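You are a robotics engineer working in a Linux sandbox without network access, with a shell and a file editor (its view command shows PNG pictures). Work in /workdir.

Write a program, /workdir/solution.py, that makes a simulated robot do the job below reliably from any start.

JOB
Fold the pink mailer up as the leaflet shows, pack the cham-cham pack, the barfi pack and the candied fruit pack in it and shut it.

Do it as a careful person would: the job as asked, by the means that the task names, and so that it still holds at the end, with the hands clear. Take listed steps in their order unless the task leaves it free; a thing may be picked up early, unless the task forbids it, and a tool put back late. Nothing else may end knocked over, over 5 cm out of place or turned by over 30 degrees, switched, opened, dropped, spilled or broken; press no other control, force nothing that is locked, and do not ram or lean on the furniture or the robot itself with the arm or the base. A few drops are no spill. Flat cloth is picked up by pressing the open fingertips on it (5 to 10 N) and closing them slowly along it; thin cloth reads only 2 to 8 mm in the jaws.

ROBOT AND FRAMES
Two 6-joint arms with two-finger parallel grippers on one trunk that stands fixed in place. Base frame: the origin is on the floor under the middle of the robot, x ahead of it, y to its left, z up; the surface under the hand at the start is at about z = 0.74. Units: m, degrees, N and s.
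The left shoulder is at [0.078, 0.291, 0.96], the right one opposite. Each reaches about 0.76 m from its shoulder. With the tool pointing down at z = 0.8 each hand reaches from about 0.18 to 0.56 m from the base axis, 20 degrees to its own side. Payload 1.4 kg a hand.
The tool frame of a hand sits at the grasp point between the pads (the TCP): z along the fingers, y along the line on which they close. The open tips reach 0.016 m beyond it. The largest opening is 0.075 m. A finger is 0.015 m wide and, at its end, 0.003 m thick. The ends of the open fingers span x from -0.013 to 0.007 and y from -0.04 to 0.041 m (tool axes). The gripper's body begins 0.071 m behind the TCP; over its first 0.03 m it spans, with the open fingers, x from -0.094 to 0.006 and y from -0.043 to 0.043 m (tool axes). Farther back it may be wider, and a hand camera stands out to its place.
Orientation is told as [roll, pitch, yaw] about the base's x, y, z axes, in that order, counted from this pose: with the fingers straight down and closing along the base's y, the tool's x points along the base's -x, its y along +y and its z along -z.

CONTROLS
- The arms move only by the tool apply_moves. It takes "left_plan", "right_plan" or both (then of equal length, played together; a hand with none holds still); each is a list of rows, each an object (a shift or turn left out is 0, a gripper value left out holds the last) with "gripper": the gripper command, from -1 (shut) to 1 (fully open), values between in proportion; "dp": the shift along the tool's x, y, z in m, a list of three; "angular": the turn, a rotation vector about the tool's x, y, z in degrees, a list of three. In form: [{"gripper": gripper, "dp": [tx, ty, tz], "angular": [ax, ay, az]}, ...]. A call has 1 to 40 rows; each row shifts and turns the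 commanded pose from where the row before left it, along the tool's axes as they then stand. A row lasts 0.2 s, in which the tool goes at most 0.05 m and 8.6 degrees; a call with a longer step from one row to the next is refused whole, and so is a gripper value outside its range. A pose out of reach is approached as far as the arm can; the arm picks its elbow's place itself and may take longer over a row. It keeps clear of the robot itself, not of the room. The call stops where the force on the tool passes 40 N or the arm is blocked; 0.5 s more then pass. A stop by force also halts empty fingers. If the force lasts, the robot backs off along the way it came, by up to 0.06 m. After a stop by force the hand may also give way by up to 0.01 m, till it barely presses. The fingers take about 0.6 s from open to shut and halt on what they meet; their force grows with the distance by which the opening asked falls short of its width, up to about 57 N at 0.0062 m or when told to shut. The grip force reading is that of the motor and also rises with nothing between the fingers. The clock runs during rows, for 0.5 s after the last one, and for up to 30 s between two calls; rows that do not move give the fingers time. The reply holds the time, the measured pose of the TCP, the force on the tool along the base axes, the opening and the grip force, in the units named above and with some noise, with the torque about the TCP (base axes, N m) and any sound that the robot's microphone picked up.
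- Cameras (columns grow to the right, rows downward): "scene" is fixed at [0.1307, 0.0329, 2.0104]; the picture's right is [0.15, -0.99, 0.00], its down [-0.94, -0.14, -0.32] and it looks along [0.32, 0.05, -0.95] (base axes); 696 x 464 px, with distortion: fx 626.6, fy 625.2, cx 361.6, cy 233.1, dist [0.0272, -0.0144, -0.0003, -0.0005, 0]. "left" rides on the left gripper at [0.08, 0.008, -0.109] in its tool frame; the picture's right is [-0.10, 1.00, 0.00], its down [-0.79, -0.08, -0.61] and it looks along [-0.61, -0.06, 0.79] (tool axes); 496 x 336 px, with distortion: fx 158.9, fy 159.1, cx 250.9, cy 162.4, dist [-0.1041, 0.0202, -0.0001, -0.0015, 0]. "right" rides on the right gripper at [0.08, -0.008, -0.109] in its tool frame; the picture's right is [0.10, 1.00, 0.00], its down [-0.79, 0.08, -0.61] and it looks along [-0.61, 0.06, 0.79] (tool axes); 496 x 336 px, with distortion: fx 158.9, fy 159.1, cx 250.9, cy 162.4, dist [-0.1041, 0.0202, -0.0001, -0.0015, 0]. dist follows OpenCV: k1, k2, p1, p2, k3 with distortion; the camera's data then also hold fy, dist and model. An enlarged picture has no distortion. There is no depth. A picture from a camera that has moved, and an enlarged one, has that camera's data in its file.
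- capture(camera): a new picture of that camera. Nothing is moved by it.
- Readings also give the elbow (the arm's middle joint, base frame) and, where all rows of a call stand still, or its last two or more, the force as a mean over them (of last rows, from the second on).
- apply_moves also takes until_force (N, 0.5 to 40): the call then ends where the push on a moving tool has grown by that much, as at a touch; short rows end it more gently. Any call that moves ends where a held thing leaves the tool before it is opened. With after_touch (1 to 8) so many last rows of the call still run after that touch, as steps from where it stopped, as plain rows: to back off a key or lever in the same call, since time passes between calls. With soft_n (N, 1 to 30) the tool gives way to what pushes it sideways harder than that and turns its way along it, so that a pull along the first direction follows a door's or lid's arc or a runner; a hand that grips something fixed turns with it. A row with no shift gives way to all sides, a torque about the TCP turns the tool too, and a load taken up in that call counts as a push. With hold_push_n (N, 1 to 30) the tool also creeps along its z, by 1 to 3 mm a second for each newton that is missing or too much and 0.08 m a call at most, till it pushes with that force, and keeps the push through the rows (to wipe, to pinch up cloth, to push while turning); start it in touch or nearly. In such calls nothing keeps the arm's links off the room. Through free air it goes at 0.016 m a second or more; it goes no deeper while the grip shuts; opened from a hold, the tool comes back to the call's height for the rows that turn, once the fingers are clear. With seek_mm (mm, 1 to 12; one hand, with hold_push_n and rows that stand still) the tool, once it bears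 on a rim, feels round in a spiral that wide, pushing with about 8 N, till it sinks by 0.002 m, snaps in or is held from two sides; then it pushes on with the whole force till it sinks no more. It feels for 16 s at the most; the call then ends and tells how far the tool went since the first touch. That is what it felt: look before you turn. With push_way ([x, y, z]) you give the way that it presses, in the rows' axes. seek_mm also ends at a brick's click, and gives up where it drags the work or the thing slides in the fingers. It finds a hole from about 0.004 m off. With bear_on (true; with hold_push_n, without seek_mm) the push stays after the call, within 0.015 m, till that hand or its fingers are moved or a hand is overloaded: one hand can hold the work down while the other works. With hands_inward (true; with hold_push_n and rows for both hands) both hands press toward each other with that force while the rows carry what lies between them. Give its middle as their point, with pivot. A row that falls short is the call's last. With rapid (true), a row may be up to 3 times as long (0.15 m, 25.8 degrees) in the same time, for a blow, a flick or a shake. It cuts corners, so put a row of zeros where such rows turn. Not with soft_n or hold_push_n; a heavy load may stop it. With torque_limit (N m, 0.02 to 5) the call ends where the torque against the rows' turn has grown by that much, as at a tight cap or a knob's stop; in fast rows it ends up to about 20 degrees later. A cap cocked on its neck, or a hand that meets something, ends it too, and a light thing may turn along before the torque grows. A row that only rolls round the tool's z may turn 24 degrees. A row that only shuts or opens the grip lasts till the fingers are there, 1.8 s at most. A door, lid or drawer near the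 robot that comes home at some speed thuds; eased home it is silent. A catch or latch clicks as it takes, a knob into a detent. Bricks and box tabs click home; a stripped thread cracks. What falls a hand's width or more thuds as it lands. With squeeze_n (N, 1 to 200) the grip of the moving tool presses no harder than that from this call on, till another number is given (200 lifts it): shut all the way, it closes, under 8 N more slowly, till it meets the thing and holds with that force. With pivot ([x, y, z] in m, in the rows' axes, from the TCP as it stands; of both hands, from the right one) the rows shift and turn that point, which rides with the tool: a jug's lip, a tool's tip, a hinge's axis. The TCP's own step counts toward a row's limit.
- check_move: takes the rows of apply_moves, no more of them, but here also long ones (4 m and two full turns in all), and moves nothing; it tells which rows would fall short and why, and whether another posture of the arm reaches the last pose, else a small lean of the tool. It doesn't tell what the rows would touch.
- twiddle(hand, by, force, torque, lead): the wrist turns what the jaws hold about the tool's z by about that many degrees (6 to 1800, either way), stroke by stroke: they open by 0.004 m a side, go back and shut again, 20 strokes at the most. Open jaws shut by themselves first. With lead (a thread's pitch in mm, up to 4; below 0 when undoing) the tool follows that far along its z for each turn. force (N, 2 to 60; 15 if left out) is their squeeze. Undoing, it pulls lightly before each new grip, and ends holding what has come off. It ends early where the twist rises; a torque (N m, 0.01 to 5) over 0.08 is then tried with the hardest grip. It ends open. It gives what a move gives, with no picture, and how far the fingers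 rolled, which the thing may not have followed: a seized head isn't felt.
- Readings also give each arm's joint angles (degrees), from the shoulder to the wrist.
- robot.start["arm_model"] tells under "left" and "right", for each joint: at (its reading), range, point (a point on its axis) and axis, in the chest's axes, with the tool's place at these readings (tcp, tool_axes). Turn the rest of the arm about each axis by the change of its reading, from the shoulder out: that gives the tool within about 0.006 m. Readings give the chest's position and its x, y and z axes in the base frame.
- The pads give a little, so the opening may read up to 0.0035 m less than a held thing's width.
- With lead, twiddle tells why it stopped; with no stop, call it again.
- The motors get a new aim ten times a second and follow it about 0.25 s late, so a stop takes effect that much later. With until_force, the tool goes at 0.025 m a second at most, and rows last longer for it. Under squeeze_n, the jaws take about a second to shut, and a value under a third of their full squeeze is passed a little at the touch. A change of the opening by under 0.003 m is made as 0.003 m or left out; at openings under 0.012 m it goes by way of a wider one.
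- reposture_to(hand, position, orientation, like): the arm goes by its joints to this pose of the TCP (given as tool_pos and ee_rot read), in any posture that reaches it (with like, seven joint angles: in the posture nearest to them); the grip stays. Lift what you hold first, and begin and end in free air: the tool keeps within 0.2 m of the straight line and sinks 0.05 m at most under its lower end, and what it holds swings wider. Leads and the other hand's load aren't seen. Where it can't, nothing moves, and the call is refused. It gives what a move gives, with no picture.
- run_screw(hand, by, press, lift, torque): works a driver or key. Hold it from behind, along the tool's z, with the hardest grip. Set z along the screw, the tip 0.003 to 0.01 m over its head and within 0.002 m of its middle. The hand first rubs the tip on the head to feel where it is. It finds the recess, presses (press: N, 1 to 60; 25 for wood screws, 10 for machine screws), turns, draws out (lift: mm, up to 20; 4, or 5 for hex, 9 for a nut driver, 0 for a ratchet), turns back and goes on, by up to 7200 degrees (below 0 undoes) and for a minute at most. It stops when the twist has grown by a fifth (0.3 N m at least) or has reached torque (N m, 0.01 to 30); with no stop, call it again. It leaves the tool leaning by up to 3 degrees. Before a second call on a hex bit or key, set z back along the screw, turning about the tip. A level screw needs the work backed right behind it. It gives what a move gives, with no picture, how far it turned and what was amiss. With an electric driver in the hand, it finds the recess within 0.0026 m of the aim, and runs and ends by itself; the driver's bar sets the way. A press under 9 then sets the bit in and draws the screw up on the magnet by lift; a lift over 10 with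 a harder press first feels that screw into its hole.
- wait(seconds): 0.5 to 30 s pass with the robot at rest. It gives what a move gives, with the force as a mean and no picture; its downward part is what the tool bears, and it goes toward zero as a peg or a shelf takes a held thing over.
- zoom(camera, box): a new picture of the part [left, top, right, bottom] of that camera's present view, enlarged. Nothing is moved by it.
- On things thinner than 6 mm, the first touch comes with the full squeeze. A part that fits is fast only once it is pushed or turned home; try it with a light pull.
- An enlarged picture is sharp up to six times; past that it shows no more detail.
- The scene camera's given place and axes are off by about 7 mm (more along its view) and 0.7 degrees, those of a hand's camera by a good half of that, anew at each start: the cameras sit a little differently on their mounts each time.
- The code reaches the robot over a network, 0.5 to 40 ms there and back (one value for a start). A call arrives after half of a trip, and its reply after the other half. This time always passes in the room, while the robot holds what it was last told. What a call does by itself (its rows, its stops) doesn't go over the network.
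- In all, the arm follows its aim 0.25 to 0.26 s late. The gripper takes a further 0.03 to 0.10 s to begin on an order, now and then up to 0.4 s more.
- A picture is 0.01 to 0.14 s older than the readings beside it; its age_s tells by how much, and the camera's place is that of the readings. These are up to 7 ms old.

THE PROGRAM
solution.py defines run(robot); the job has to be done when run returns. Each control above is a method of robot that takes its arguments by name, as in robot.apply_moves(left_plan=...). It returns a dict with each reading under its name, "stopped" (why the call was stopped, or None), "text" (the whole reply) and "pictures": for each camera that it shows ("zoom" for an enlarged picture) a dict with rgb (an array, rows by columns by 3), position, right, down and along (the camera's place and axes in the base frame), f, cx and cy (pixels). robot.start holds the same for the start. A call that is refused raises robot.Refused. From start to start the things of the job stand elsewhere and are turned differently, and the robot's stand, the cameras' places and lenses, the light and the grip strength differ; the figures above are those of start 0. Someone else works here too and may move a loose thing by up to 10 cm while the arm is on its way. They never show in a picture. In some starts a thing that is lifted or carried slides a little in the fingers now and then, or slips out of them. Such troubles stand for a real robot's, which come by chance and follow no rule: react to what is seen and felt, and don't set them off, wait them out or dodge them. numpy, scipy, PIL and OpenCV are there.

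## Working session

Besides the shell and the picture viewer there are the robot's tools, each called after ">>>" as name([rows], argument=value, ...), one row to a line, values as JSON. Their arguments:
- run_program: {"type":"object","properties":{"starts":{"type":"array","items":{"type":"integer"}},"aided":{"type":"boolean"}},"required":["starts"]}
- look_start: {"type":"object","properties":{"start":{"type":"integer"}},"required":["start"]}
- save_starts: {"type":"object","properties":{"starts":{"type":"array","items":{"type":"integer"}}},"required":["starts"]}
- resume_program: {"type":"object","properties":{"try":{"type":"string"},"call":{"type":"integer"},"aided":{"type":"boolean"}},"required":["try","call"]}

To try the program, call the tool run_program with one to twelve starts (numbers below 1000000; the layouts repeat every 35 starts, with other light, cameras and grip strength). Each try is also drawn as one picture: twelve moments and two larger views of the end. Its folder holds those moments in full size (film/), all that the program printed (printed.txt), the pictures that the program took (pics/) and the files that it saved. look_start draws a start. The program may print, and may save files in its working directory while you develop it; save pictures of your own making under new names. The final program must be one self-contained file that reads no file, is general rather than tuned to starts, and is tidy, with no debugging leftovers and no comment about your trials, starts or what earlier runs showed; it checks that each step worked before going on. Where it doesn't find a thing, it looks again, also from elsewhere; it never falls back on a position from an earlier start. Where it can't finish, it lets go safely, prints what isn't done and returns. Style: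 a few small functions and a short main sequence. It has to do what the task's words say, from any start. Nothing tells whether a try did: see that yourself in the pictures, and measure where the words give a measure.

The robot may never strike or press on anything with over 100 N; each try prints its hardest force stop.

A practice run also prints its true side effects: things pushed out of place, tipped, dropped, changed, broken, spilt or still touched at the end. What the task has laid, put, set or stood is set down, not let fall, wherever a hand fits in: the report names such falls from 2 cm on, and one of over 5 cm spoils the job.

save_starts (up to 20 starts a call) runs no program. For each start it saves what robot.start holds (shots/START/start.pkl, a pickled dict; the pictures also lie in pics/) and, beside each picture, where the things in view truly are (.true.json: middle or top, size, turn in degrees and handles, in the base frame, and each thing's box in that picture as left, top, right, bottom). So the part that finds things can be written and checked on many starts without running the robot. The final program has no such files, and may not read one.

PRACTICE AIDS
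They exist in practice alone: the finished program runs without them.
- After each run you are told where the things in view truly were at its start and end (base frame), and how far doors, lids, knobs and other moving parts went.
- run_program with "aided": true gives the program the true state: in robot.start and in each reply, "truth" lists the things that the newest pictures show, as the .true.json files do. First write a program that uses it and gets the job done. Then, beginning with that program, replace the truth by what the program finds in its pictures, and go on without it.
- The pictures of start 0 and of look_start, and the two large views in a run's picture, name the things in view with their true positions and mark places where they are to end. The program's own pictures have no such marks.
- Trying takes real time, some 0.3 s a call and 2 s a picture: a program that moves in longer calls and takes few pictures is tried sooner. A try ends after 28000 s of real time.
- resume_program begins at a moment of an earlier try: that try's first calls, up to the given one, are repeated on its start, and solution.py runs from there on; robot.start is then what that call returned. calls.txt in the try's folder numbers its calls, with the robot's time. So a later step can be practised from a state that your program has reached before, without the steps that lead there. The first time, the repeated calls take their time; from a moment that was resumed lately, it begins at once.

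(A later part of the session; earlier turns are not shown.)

```bash
cd /workdir; for d in $(ls -d runs/* | tail -12); do echo $d $(grep -v CHECK $d/log.txt | tr '\n' ' ' | sed 's/np.float64//g' | cut -c1-420); done
```

```text
runs/062_start0 calib 1.0385151 16 ((0.866439155871622), (0.037867211926266395)) misfit 0.56 B [465.3 49.7 740. ] 36.85 [0.466, 0.049, 0.741] 37.0 t 39.36 [-0.2 -0.5 1.2 -0.8 0.1 0.4] [ 0.1 -0.4 0.9 -0.5 0.1 0.4] real 43.79 cpu 5.37
runs/062_start1 calib 1.0676489 16 ((0.5577587472762954), (0.033407806717070915)) misfit 0.64 B [418.7 37.9 740. ] 129.72 [0.416, 0.039, 0.741] 130.0 t 41.23 [ 0.5 -0.5 0.8 -1.8 1.4 2. ] [-0. -0.2 0.5 -0.9 0.7 1.9] real 45.48 cpu 5.44
runs/062_start10 calib 1.017522 16 ((0.33004598644049216), (0.022950192622274282)) misfit 0.73 B [360.9 66.5 740. ] -29.58 [0.372, 0.064, 0.741] -31.0 t 38.75 [-1.8 0. 1.6 2.1 -2.8 1.7] [ 1.3 -0.3 0.9 -0.8 0.8 1.8] real 43.01 cpu 5.44
runs/062_start14 calib 1.0467416 16 ((0.7043869663002615), (0.03996799936935245)) misfit 0.54 B [357.3 -26.6 740. ] -119.1 [0.353, -0.029, 0.741] -119.0 t 41.46 [-0.4 -0.5 0.8 -1.6 -0.2 0. ] [ 0.2 -0. 1. -3.1 -0.3 1.3] real 45.54 cpu 5.2
runs/062_start15 calib 1.0330366 16 ((0.3968809712664939), (0.013972850556609616)) misfit 0.5 B [329.3 32.3 740. ] -90.67 [0.332, 0.029, 0.741] -91.0 t 42.28 [-0.7 -0.3 1.1 0.2 0.1 -5.9] [ 1.5 -0.4 0.2 -1. 3. -1.3] real 47.38 cpu 5.73
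runs/062_start19 calib 1.0534495 16 ((0.3142937412042859), (0.015789769304274334)) misfit 0.49 B [479. 56.3 740. ] -90.35 [0.476, 0.055, 0.741] -90.0 t 39.15 [ 0.2 -0.6 1.5 -2. 1.1 2.5] [-0.2 -0.2 0.8 -1.5 -0.7 1.5] real 43.57 cpu 5.55
runs/062_start27 calib 1.0556806 16 ((0.5133550551610773), (0.03144661411743516)) misfit 0.69 B [514.4 24.2 740. ] 70.23 [0.518, 0.027, 0.741] 71.0 t 39.16 [ 0.7 -0.5 1.2 -0.9 1.5 1.3] [-0.4 -0.4 1.2 0.3 0.8 1. ] real 43.43 cpu 5.29
runs/062_start28 calib 1.0488007 16 ((0.6030577016660374), (0.031464035623035874)) misfit 0.44 B [340.7 121.6 740. ] -88.81 [0.334, 0.119, 0.741] -89.0 t 43.38 [ 0.5 -0.7 1.2 -2.7 3.2 -0.3] [ 0.8 -0.6 0.5 -3.3 0.7 -3.8] real 49.3 cpu 6.75
runs/062_start29 calib 1.0294273 16 ((1.6334040074996876), (0.06665374641503571)) misfit 0.53 B [465.3 42.8 740. ] 55.19 [0.465, 0.04, 0.741] 55.0 t 41.34 [-0.8 -0.5 1.1 -1.1 -2.1 -1.7] [-0.4 -0.2 0.8 -1.2 -1.8 0.6] real 46.18 cpu 6.12
runs/062_start31 calib 1.0222826 15 ((0.38918026769857306), (0.02247138467641434)) misfit 0.64 B [441.5 145.1 740. ] -82.27 [0.444, 0.133, 0.741] -84.0 t 39.82 [-2. -0.6 1.4 0.8 -0.9 0.2] [ 1.4 -0. 0. -3.1 -0.5 3. ] real 44.03 cpu 5.3
runs/062_start7 calib 1.0050198 16 ((0.6117908592538431), (0.031225750855691046)) misfit 0.59 B [ 304.8 -180.1 740. ] -61.96 [0.303, -0.181, 0.741] -62.0 t 42.3 [ 0.7 -0.3 0.6 -1.7 2. 1. ] [-0.3 -0.1 0.6 -1.1 -0.6 1.3] real 47.43 cpu 5.74
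runs/062_start9 calib 1.0193954 16 ((0.6198323033656333), (0.03476266511456952)) misfit 0.5 B [299.7 14.7 740. ] -95.03 [0.311, 0.017, 0.741] -95.0 t 41.9 [ 0.6 -0.6 1.3 0.4 0.8 1.4] [-0.7 -0.7 1.7 1.3 -0.6 -3.9] real 47.08 cpu 5.72
```

```bash
cd /workdir; ls -la . src dev tools; wc -l src/*.py dev/*.py
```

```text
.:
total 92
drwxr-xr-x 11 agent agent  4096 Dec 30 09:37 .
drwxr-xr-x 22 root  root   4096 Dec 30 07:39 ..
drwxr-xr-x  2 agent agent  4096 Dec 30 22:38 __pycache__
drwxr-xr-x  2 agent agent  4096 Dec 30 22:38 dev
drwxr-xr-x  2 agent agent  4096 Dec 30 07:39 pics
drwxr-xr-x 76 agent agent  4096 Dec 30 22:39 runs
drwxr-xr-x 37 agent agent  4096 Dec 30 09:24 shots
-rw-r--r--  1 agent agent 36510 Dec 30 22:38 solution.py
drwxr-xr-x  2 agent agent  4096 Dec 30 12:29 src
drwxr-xr-x  3 agent agent  4096 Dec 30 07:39 start0
drwxr-xr-x  2 agent agent  4096 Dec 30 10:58 tools
drwxr-xr-x  2 agent agent  4096 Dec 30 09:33 view

dev:
total 200
drwxr-xr-x  2 agent agent 4096 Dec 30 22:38 .
drwxr-xr-x 11 agent agent 4096 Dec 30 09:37 ..
-rw-r--r--  1 agent agent 1484 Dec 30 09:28 e1.py
-rw-r--r--  1 agent agent 1201 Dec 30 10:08 e10.py
-rw-r--r--  1 agent agent 1017 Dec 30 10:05 e11.py
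-rw-r--r--  1 agent agent 1301 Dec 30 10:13 e12.py
-rw-r--r--  1 agent agent 1194 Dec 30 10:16 e13.py
-rw-r--r--  1 agent agent  731 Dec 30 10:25 e14.py
-rw-r--r--  1 agent agent  763 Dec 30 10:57 e15.py
-rw-r--r--  1 agent agent 1623 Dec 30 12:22 e16.py
-rw-r--r--  1 agent agent  419 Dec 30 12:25 e17.py
-rw-r--r--  1 agent agent 1851 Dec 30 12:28 e18.py
-rw-r--r--  1 agent agent 1486 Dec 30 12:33 e19.py
-rw-r--r--  1 agent agent 1335 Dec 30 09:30 e2.py
-rw-r--r--  1 agent agent 2905 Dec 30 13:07 e20.py
-rw-r--r--  1 agent agent 1414 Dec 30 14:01 e21.py
-rw-r--r--  1 agent agent 1054 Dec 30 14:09 e22.py
-rw-r--r--  1 agent agent 2552 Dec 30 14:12 e23.py
-rw-r--r--  1 agent agent 1617 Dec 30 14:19 e24.py
-rw-r--r--  1 agent agent  164 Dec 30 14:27 e25.py
-rw-r--r--  1 agent agent  695 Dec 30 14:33 e26.py
-rw-r--r--  1 agent agent 1188 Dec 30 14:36 e27.py
-rw-r--r--  1 agent agent  836 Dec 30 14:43 e28.py
-rw-r--r--  1 agent agent  690 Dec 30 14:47 e29.py
-rw-r--r--  1 agent agent  785 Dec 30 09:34 e3.py
-rw-r--r--  1 agent agent 1287 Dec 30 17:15 e30.py
-rw-r--r--  1 agent agent  700 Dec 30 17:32 e31.py
-rw-r--r--  1 agent agent  368 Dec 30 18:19 e32.py
-rw-r--r--  1 agent agent  540 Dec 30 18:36 e33.py
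-rw-r--r--  1 agent agent  313 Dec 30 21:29 e34.py
-rw-r--r--  1 agent agent   97 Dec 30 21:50 e35.py
-rw-r--r--  1 agent agent   98 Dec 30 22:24 e36.py
-rw-r--r--  1 agent agent  951 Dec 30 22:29 e37.py
-rw-r--r--  1 agent agent  601 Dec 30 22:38 e38.py
-rw-r--r--  1 agent agent  520 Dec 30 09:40 e4.py
-rw-r--r--  1 agent agent  652 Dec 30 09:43 e5.py
-rw-r--r--  1 agent agent 1116 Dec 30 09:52 e6.py
-rw-r--r--  1 agent agent  568 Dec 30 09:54 e7.py
-rw-r--r--  1 agent agent 1109 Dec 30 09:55 e8.py
-rw-r--r--  1 agent agent 1155 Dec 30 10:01 e9.py
-rw-r--r--  1 agent agent 5425 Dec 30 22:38 hooks.py
-rw-r--r--  1 agent agent 1161 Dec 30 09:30 kin.py
-rw-r--r--  1 agent agent 3002 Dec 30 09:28 lib0.py
-rw-r--r--  1 agent agent 4871 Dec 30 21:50 lid.py
-rw-r--r--  1 agent agent 6747 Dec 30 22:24 lid2.py
-rw-r--r--  1 agent agent 1795 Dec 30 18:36 pack.py
-rw-r--r--  1 agent agent 2579 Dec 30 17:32 side.py

src:
total 44
drwxr-xr-x  2 agent agent  4096 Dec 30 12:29 .
drwxr-xr-x 11 agent agent  4096 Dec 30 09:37 ..
-rw-r--r--  1 agent agent 14895 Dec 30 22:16 a_core.py
-rw-r--r--  1 agent agent  4035 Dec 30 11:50 b_model.py
-rw-r--r--  1 agent agent  7353 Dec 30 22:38 c_calib.py
-rw-r--r--  1 agent agent  4201 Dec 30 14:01 d_fold.py

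tools:
total 56
drwxr-xr-x  2 agent agent 4096 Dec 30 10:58 .
drwxr-xr-x 11 agent agent 4096 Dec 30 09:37 ..
-rw-r--r--  1 agent agent 3910 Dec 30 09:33 a1.py
-rw-r--r--  1 agent agent 2466 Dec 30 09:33 a2.py
-rwxr-xr-x  1 agent agent  139 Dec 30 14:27 build.sh
-rw-r--r--  1 agent agent  834 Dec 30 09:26 geo.py
-rw-r--r--  1 agent agent  919 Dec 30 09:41 hp.py
-rwxr-xr-x  1 agent agent  274 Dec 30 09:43 last.sh
-rw-r--r--  1 agent agent 1484 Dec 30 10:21 maps.py
-rw-r--r--  1 agent agent  648 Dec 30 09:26 mm.py
-rw-r--r--  1 agent agent  507 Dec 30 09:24 mont.py
-rw-r--r--  1 agent agent 3040 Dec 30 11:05 off.py
-rw-r--r--  1 agent agent  668 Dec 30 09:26 rect.py
-rw-r--r--  1 agent agent  679 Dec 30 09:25 summ.py
  336 src/a_core.py
   98 src/b_model.py
  143 src/c_calib.py
   81 src/d_fold.py
   28 dev/e1.py
   22 dev/e10.py
   18 dev/e11.py
   21 dev/e12.py
   18 dev/e13.py
   10 dev/e14.py
   11 dev/e15.py
   26 dev/e16.py
    8 dev/e17.py
   29 dev/e18.py
   24 dev/e19.py
   20 dev/e2.py
   44 dev/e20.py
   24 dev/e21.py
   16 dev/e22.py
   37 dev/e23.py
   20 dev/e24.py
    5 dev/e25.py
   12 dev/e26.py
   20 dev/e27.py
   17 dev/e28.py
   13 dev/e29.py
   13 dev/e3.py
   22 dev/e30.py
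   11 dev/e31.py
    7 dev/e32.py
   11 dev/e33.py
    7 dev/e34.py
    3 dev/e35.py
    3 dev/e36.py
   15 dev/e37.py
   10 dev/e38.py
    9 dev/e4.py
   11 dev/e5.py
   20 dev/e6.py
   12 dev/e7.py
   17 dev/e8.py
   18 dev/e9.py
   87 dev/hooks.py
   21 dev/kin.py
   60 dev/lib0.py
   61 dev/lid.py
   91 dev/lid2.py
   26 dev/pack.py
   40 dev/side.py
 1676 total
```

```bash
cd /workdir; cat src/a_core.py src/b_model.py
```

```text
"""Fold the pink mailer, pack the three packs in it and shut it.

Lengths are in millimetres and angles in degrees. A pose is a 4 x 4 matrix. The mailer's own frame has its
origin under the middle of its floor, u along the long side, v toward the lid and z up.
"""
import re

import cv2
import numpy as np
from scipy.ndimage import map_coordinates
from scipy.optimize import least_squares
from scipy.spatial.transform import Rotation

TABLE = 740.0
CARD = 3.0
TIP = 16.0
JOINTS = [0, 1, 3, 4, 5, 6]
X, Y, Z = np.eye(3)


class Failed(Exception):
    """A step did not work out."""


# ---------------------------------------------------------------- poses

def rot(vector):
    return cv2.Rodrigues(np.radians(np.asarray(vector, float)))[0]


def rot_vector(matrix):
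    return np.degrees(Rotation.from_matrix(matrix[:3, :3]).as_rotvec())


def pose(position=(0, 0, 0), rotation=np.eye(3)):
    result = np.eye(4)
    result[:3, :3], result[:3, 3] = rotation, position
    return result


def turn_about(point, vector):
    rotation = rot(vector)
    return pose(point - rotation @ point, rotation)


def nudge(six):
    return pose(six[:3], rot(six[3:]))


def inverse(frame):
    return pose(-frame[:3, :3].T @ frame[:3, 3], frame[:3, :3].T)


def place(frame, points):
    return np.asarray(points, float) @ frame[:3, :3].T + frame[:3, 3]


def unit(vector):
    vector = np.asarray(vector, float)
    return vector / (np.linalg.norm(vector, axis=-1, keepdims=True) + 1e-12)


def blend(a, b, share):
    return pose(a[:3, 3] + share * (b[:3, 3] - a[:3, 3]),
                rot(share * rot_vector(b[:3, :3] @ a[:3, :3].T)) @ a[:3, :3])


def aim(position, fingers, camera):
    """Pose of the fingertips with the fingers along one direction and the camera's stick toward another."""
    z = unit(fingers)
    y = unit(np.cross(z, camera))
    return pose(position, np.column_stack([np.cross(y, z), y, z]))


def heading(angle):
    return np.array([np.cos(np.radians(angle)), np.sin(np.radians(angle)), 0])


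def wrap(angle):
    return (angle + 180) % 360 - 180


def gap(a, b):
    return np.linalg.norm(a[:3, 3] - b[:3, 3]), np.linalg.norm(rot_vector(a[:3, :3] @ b[:3, :3].T))


# ---------------------------------------------------------------- arms

class Hand:
    """One arm: its kinematics, its calibration and what it was last told."""

    def __init__(self, start, name):
        model = start["arm_model"][name]
        chest = np.array(start["chest position"])
        self.name, self.side = name, 1 if name == "left" else -1
        self.zero, self.range = np.array(model["at"])[JOINTS], np.array(model["range"])[JOINTS]
        self.range[2, 0] = 18
        self.points = 1000 * (np.array(model["point"])[JOINTS] + chest)
        self.axes = unit(np.array(model["axis"])[JOINTS])
        self.tool = pose(1000 * (model["tcp"] + chest), Rotation.from_matrix(np.array(model["tool_axes"]).T).as_matrix())
        self.offsets, self.base = np.zeros(6), np.eye(4)
        self.lead, self.load, self.doubt, self.opening = np.zeros(6), np.zeros(6), 0.5, 75.0
        self.read(start)
        self.goal, self.command = self.q.copy(), self.reading
        self.mount = inverse(self.tips()) @ camera_pose(start["pictures"][name])

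    def read(self, reply):
        rotation = Rotation.from_euler("xyz", reply[self.name + "_ee_rot"], degrees=True).as_matrix()
        self.reading = pose(1000 * np.array(reply[self.name + "_tool_pos"]), rotation @ np.diag([-1, 1, -1]))
        self.q = self.solve(self.reading, np.array(reply[self.name + "_joint angles"])[JOINTS])[0]
        self.width = 1000 * reply[self.name + "_gripper_width"]
        self.force = np.array(reply[self.name + "_ft_force"])

    def chain(self, q):
        """Tool pose, joint points and joint axes as the motors reckon them."""
        frame, points, axes = np.eye(4), [], []
        for point, axis, angle in zip(self.points, self.axes, q - self.zero):
            points.append(place(frame, point))
            axes.append(frame[:3, :3] @ axis)
            frame = frame @ turn_about(point, axis * angle)
        return frame @ self.tool, np.array(points), np.array(axes)

    def solve(self, target, q):
        """Joint angles for a tool pose, and by how much they miss it."""
        for _ in range(40):
            tool, points, axes = self.chain(q)
            error = np.r_[target[:3, 3] - tool[:3, 3], 2 * rot_vector(target[:3, :3] @ tool[:3, :3].T)]
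            miss = np.linalg.norm(error)
            if miss < 0.03:
                break
            jacobian = np.vstack([np.radians(np.cross(axes, tool[:3, 3] - points)).T, 2 * axes.T])
            step = np.linalg.solve(jacobian.T @ jacobian + (0.005 + 0.02 * miss) * np.eye(6), jacobian.T @ error)
            q = np.clip(q + step, *self.range.T)
        return q, miss

    def tips(self, q=None):
        """True pose of the point between the fingertips."""
        return self.base @ self.chain((self.q if q is None else q) + self.offsets)[0] @ pose(TIP * Z)

    def joints_for(self, tips, q):
        q, miss = self.solve(inverse(self.base) @ tips @ pose(-TIP * Z), q + self.offsets)
        return q - self.offsets, miss

    def posture_for(self, tips):
        """Joint angles for a fingertip pose with the elbow up and the wrist the usual way round, or None."""
        for roll in (0, -85, 85):
            q, miss = self.joints_for(tips, np.array([-20 * self.side, 35, 90, 20, 90, roll], float))
            if miss < 1:
                return q

    def route(self, *targets):
        """Fingertip poses along straight lines, turned on the way as the wrist's joints allow."""
        path, q = [], self.goal
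        for target in targets:
            end = self.posture_for(target)
            if end is None:
                raise Failed(f"the {self.name} hand cannot reach {target[:3, 3].round()}")
            for share in (0.25, 0.5, 0.75, 1):
                path.append(pose(blend(self.tips(q), target, share)[:3, 3], self.tips(q + share * (end - q))[:3, :3]))
            q = end
        return path

    def friction(self, q):
        """How far each joint trails its aim."""
        points = self.chain(q)[1]
        reach = np.linalg.norm((points[4] - points[0])[:2])
        return np.array([0.31, 0.25 + reach / 700, 0.42, 0.2, 0.48, 0.43])

    def give(self, q, load):
        """How far each joint gives way when the fingertips exert a force (N) and a torque (N m)."""
        tool, points, axes = self.chain(q)
        levers = np.cross(axes, place(tool, TIP * Z) - points) / 1000
        return np.degrees((levers @ load[:3] + axes @ load[3:]) / STIFFNESS)

    def commands(self, path):
        """Tool poses to command so that the soft joints follow a path of fingertip poses, loads and openings."""
        result, q, lead = [], self.goal, self.lead
        for target, load, opening in path:
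            new, miss = self.joints_for(target, q)
            if miss > 6:
                raise Failed(f"the {self.name} hand cannot reach {target[:3, 3].round()}")
            lead, q = np.clip(lead + (new - q) / 0.12, -1, 1), new
            aimed = np.clip(q + lead * self.friction(q) - SAG + self.give(q, load), *self.range.T)
            result.append((self.chain(aimed)[0], q, lead, load, opening))
        return result

    def resync(self):
        """After a move through free air, correct the record of the commanded pose by where the arm came to rest."""
        implied = self.chain(self.q + self.lead * self.friction(self.q) - SAG)[0]
        self.command = blend(self.command, implied, self.doubt)
        self.doubt = max(0.15, self.doubt / (1 + self.doubt))


SAG = np.array([0, 0.05, 0.3, 0.1, 0, 0])
STIFFNESS = np.array([80, 80, 80, 10, 10, 10])


def camera_pose(picture):
    axes = np.column_stack([picture["right"], picture["down"], picture["along"]])
    return pose(1000 * np.array(picture["position"]), Rotation.from_matrix(axes).as_matrix())


def row_between(a, b):
    step = inverse(a) @ b
    return {"dp": (step[:3, 3] / 1000).tolist(), "angular": rot_vector(step).tolist()}


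class Rig:
    """The robot with both hands and its cameras."""

    def __init__(self, robot):
        self.robot = robot
        self.left, self.right = self.hands = Hand(robot.start, "left"), Hand(robot.start, "right")
        self.scene = camera_pose(robot.start["pictures"]["scene"])
        self.lenses = {name: {k: v for k, v in p.items() if k != "rgb"} for name, p in robot.start["pictures"].items()}
        self.reply = None

    def move(self, plans, step=25.0, grip=None, rest=0, free=False, **options):
        """Lead hands through stations, at so many mm a row; plans maps a hand to a station or to a list of them.

        A station is a fingertip pose, or a tuple of such a pose, the load that the hand is to exert there and
        perhaps its opening.
        """
        def station(hand, target, load=(), opening=None):
            return target, np.r_[load, np.zeros(6)][:6], hand.opening if opening is None else opening

        for hand, opening in (grip or {}).items():
            hand.opening = opening
        plans = {h: [station(h, h.tips(h.goal), h.load)] + [station(h, *(s if isinstance(s, tuple) else [s]))
                                                            for s in (p if isinstance(p, list) else [p])]
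                 for h, p in plans.items()}
        length = max(map(len, plans.values()))
        plans = {h: p + p[-1:] * (length - len(p)) for h, p in plans.items()}
        paths = {h: [] for h in plans}
        for i in range(1, length):
            gaps = np.array([[*gap(p[i - 1][0], p[i][0]), np.linalg.norm(p[i][1] - p[i - 1][1])] for p in plans.values()])
            count = max(1, int(np.ceil((gaps / [step, min(7, step), 2.5]).max() - 0.01)))
            for hand, p in plans.items():
                (a, *from_a), (b, *to_b) = p[i - 1:i + 1]
                paths[hand] += [(blend(a, b, t), *(x + t * (y - x) for x, y in zip(from_a, to_b)))
                                for t in np.arange(1, count + 1) / count]
        done = self.play(self.in_short_rows({h: h.commands(p + p[-1:] * rest) for h, p in paths.items()}), **options)
        if done and free:
            for hand in plans:
                hand.resync()
        return done

    @staticmethod
    def in_short_rows(commands):
        rows = {hand: [] for hand in commands}
        last = {hand: hand.command for hand in commands}
        for steps in zip(*commands.values()):
            gaps = np.array([gap(last[hand], s[0]) for hand, s in zip(commands, steps)]).max(0)
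            count = int(max(gaps[0] / 48, gaps[1] / 8.3)) + 1
            for hand, (target, *state) in zip(commands, steps):
                rows[hand] += [(blend(last[hand], target, (k + 1) / count), *state) for k in range(count)]
                last[hand] = target
        return rows

    def play(self, rows, **options):
        """Send the rows; returns False if the robot ended them early."""
        for first in range(0, len(next(iter(rows.values()))), 40):
            parts = {hand: steps[first:first + 40] for hand, steps in rows.items()}
            plans = {hand.name + "_plan": [dict(row_between(before, s[0]), gripper=s[-1] / 37.5 - 1)
                                           for before, s in zip([hand.command] + [s[0] for s in part], part)]
                     for hand, part in parts.items()}
            self.reply = self.robot.apply_moves(**plans, **options)
            short = re.search(r"(\w+) hand out of reach.*?row (\d+).*?short by ([\d.]+) m and ([\d.]+) deg", self.reply["text"])
            for hand, part in parts.items():
                part = part[:int(short[2])] if short else part
                before = part[-2][0] if len(part) > 1 else hand.command
                hand.command, hand.goal, hand.lead, hand.load, hand.opening = part[-1]
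                if short and short[1] == hand.name:
                    missing = np.array([1000 * float(short[3]), float(short[4])]) / np.maximum(gap(before, hand.command), 1)
                    hand.command, hand.doubt = blend(hand.command, before, min(1, missing.max())), 1.0
            for hand in self.hands:
                hand.read(self.reply)
                if self.reply["stopped"]:
                    hand.command, hand.goal, hand.doubt = hand.reading, hand.q, 1.0
                    hand.lead, hand.load = np.zeros((2, 6))
            if short or self.reply["stopped"]:
                return False
        return True

    def view(self, hand=None, centre=None, radius=None):
        """A new picture of a hand's camera or of the scene camera, enlarged about a point if one is given."""
        name = hand.name if hand else "scene"
        frame = hand.tips() @ hand.mount if hand else self.scene
        if centre is None:
            return View(self.robot.capture(camera=name)["pictures"][name], frame, hand)
        lens = self.lenses[name]
        size = np.array([696, 464] if hand is None else [496, 336])
        half = np.minimum(size / size[1] * radius * lens["f"] / np.linalg.norm(centre - frame[:3, 3]), size / 2)
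        middle = np.clip(project(lens, frame, [centre])[0], half, size - half)
        box = [int(b) for b in np.r_[middle - half, middle + half]]
        return View(self.robot.zoom(camera=name, box=box)["pictures"]["zoom"], frame, hand)


# ---------------------------------------------------------------- pictures

def project(lens, frame, points):
    local = place(inverse(frame), points)
    x, y = (local[..., i] / np.maximum(local[..., 2], 1) for i in (0, 1))
    if "dist" in lens:
        k1, k2, p1, p2 = lens["dist"][:4]
        r = np.minimum(x * x + y * y, 9)
        f = 1 + k1 * r + k2 * r * r
        x, y = x * f + 2 * p1 * x * y + p2 * (r + 2 * x * x), y * f + p1 * (r + 2 * y * y) + 2 * p2 * x * y
    return np.stack([lens["cx"] + lens["f"] * x, lens["cy"] + lens.get("fy", lens["f"]) * y], -1)


class View:
    """A picture with the pose of its camera."""

    def __init__(self, picture, frame, hand=None):
        self.lens = {k: v for k, v in picture.items() if k != "rgb"}
        self.frame, self.hand = frame, hand
        self.q = None if hand is None else hand.q.copy()
        self.rgb = np.asarray(picture["rgb"])[..., :3]

    def project(self, points, frame=None):
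        return project(self.lens, self.frame if frame is None else frame, points)

    def sample(self, pixels, blur=0.6):
        """Colours at pixels; NaN outside the picture."""
        image = cv2.GaussianBlur(self.rgb.astype(np.float32), (0, 0), blur)
        where = [pixels[..., 1], pixels[..., 0]]
        return np.stack([map_coordinates(image[..., i], where, order=1, cval=np.nan) for i in range(3)], -1)


def magenta(colours):
    return (colours[..., 0] + colours[..., 2]) / 2 - colours[..., 1]


def pinkness(colours):
    return magenta(colours) / (colours.mean(-1) + 25)


# ---------------------------------------------------------------- the mailer

def panels():
    """Name -> (parent, a point of the crease, its axis, outline) in the flat blank, parents first."""
    def both(half):
        return half + [(-u, v) for u, v in half[::-1]]

    ear = [(85, 55), (130, 55), (133.5, 59), (133.5, 92.3), (109, 106.7), (85, 107.4)]
    result = {
        "floor": (None, (0, 0), X, both([(88.3, -51.5), (88.3, 51.5)])),
        "front": ("floor", (0, -51.5), -X, both([(4, -99.6), (8.8, -103.5), (10.5, -109.3), (86, -109.3), (86, -51.5)])),
        "back": ("floor", (0, 51.5), X, both([(86, 51.5), (86, 110)])),
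        "lid": ("back", (0, 109.5), X, both([(78, 110), (78, 209.5)])),
        "flap": ("lid", (0, 209), X, both([(73, 209.5), (73, 242), (70.3, 252), (63, 259.6), (53, 262.3)])),
    }
    for s in (1, -1):
        def side(outline):
            return [(s * u, v) for u, v in outline[::s]]

        result.update({
            ("front ear", s): ("front", (s * 85, 0), -s * Y, side([(u, -v) for u, v in ear[::-1]])),
            ("back ear", s): ("back", (s * 85, 0), -s * Y, side(ear)),
            ("wing", s): ("lid", (s * 76.7, 0), -s * Y, side(
                [(78, 112.7), (93, 118), (106.5, 130), (126.5, 155.7), (126.5, 186.3), (78, 203.3)])),
            ("outer", s): ("floor", (s * 88.3, 0), -s * Y, side([(88.3, -53), (147, -53), (147, 53), (88.3, 53)])),
            ("top", s): (("outer", s), (s * 146.4, 0), -s * Y, side([(147, -49.2), (153.2, -49), (153.2, 49), (147, 49.2)])),
            ("inner", s): (("top", s), (s * 153.2, 0), -s * Y, side([(153.2, -49), (210.6, -46.3), (210.6, 46.3), (153.2, 49)])),
        })
    return {name: (parent, np.array([*point, CARD / 2]), axis, np.array(outline, float))
            for name, (parent, point, axis, outline) in result.items()}


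PANELS = panels()


def inside(outline, points):
    """Which of the points lie in the polygon."""
    (ax, ay), (bx, by) = outline.T, np.roll(outline, -1, 0).T
    x, y = points[..., 0, None], points[..., 1, None]
    crossing = ((ay > y) != (by > y)) & (x < ax + (y - ay) * (bx - ax) / (by - ay + 1e-9))
    return crossing.sum(-1) % 2 == 1


def on_blank(points):
    return np.any([inside(outline, points) for *_, outline in PANELS.values()], 0)


def rim(outline, spacing):
    """Points along a polygon's sides, clear of the corners, with their outward normals."""
    points, normals = [], []
    for a, b in zip(outline, np.roll(outline, -1, 0)):
        length = np.linalg.norm(b - a)
        if length > 6:
            along = (b - a) / length
            for t in np.linspace(2.5, length - 2.5, int(length / spacing) + 1):
                points.append([*(a + t * along), 0])
                normals.append([along[1], -along[0], 0])
    return np.array(points), np.array(normals)


def blank_rim():
    points, normals = (np.vstack(part) for part in zip(*(rim(p[3], 5) for p in PANELS.values())))
    free = ~on_blank(points + 4 * normals) & ~on_blank(points + 1.5 * normals)
    return points[free] + CARD * Z, normals[free]


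BLANK_RIM = blank_rim()


def on_table(x, y, angle):
    return pose([x, y, TABLE], rot(angle * Z))


def angle_of(frame):
    return np.degrees(np.arctan2(frame[1, 0], frame[0, 0]))


class Box:
    """Where the mailer stands and how far each crease is folded."""

    def __init__(self, frame, angles=None):
        self.frame, self.angles = frame, dict.fromkeys(PANELS, 0.0) | (angles or {})

    def bent(self, angles):
        return Box(self.frame, self.angles | angles)

    def panel(self, name):
        """Pose that takes a panel from its place in the flat blank to where it is now."""
        parent, point, axis, _ = PANELS[name]
        return self.frame if parent is None else self.panel(parent) @ turn_about(point, axis * self.angles[name])

    def at(self, point, name="floor"):
        return place(self.panel(name), point)

    def way(self, vector, name="floor"):
        return self.panel(name)[:3, :3] @ np.asarray(vector, float)
```

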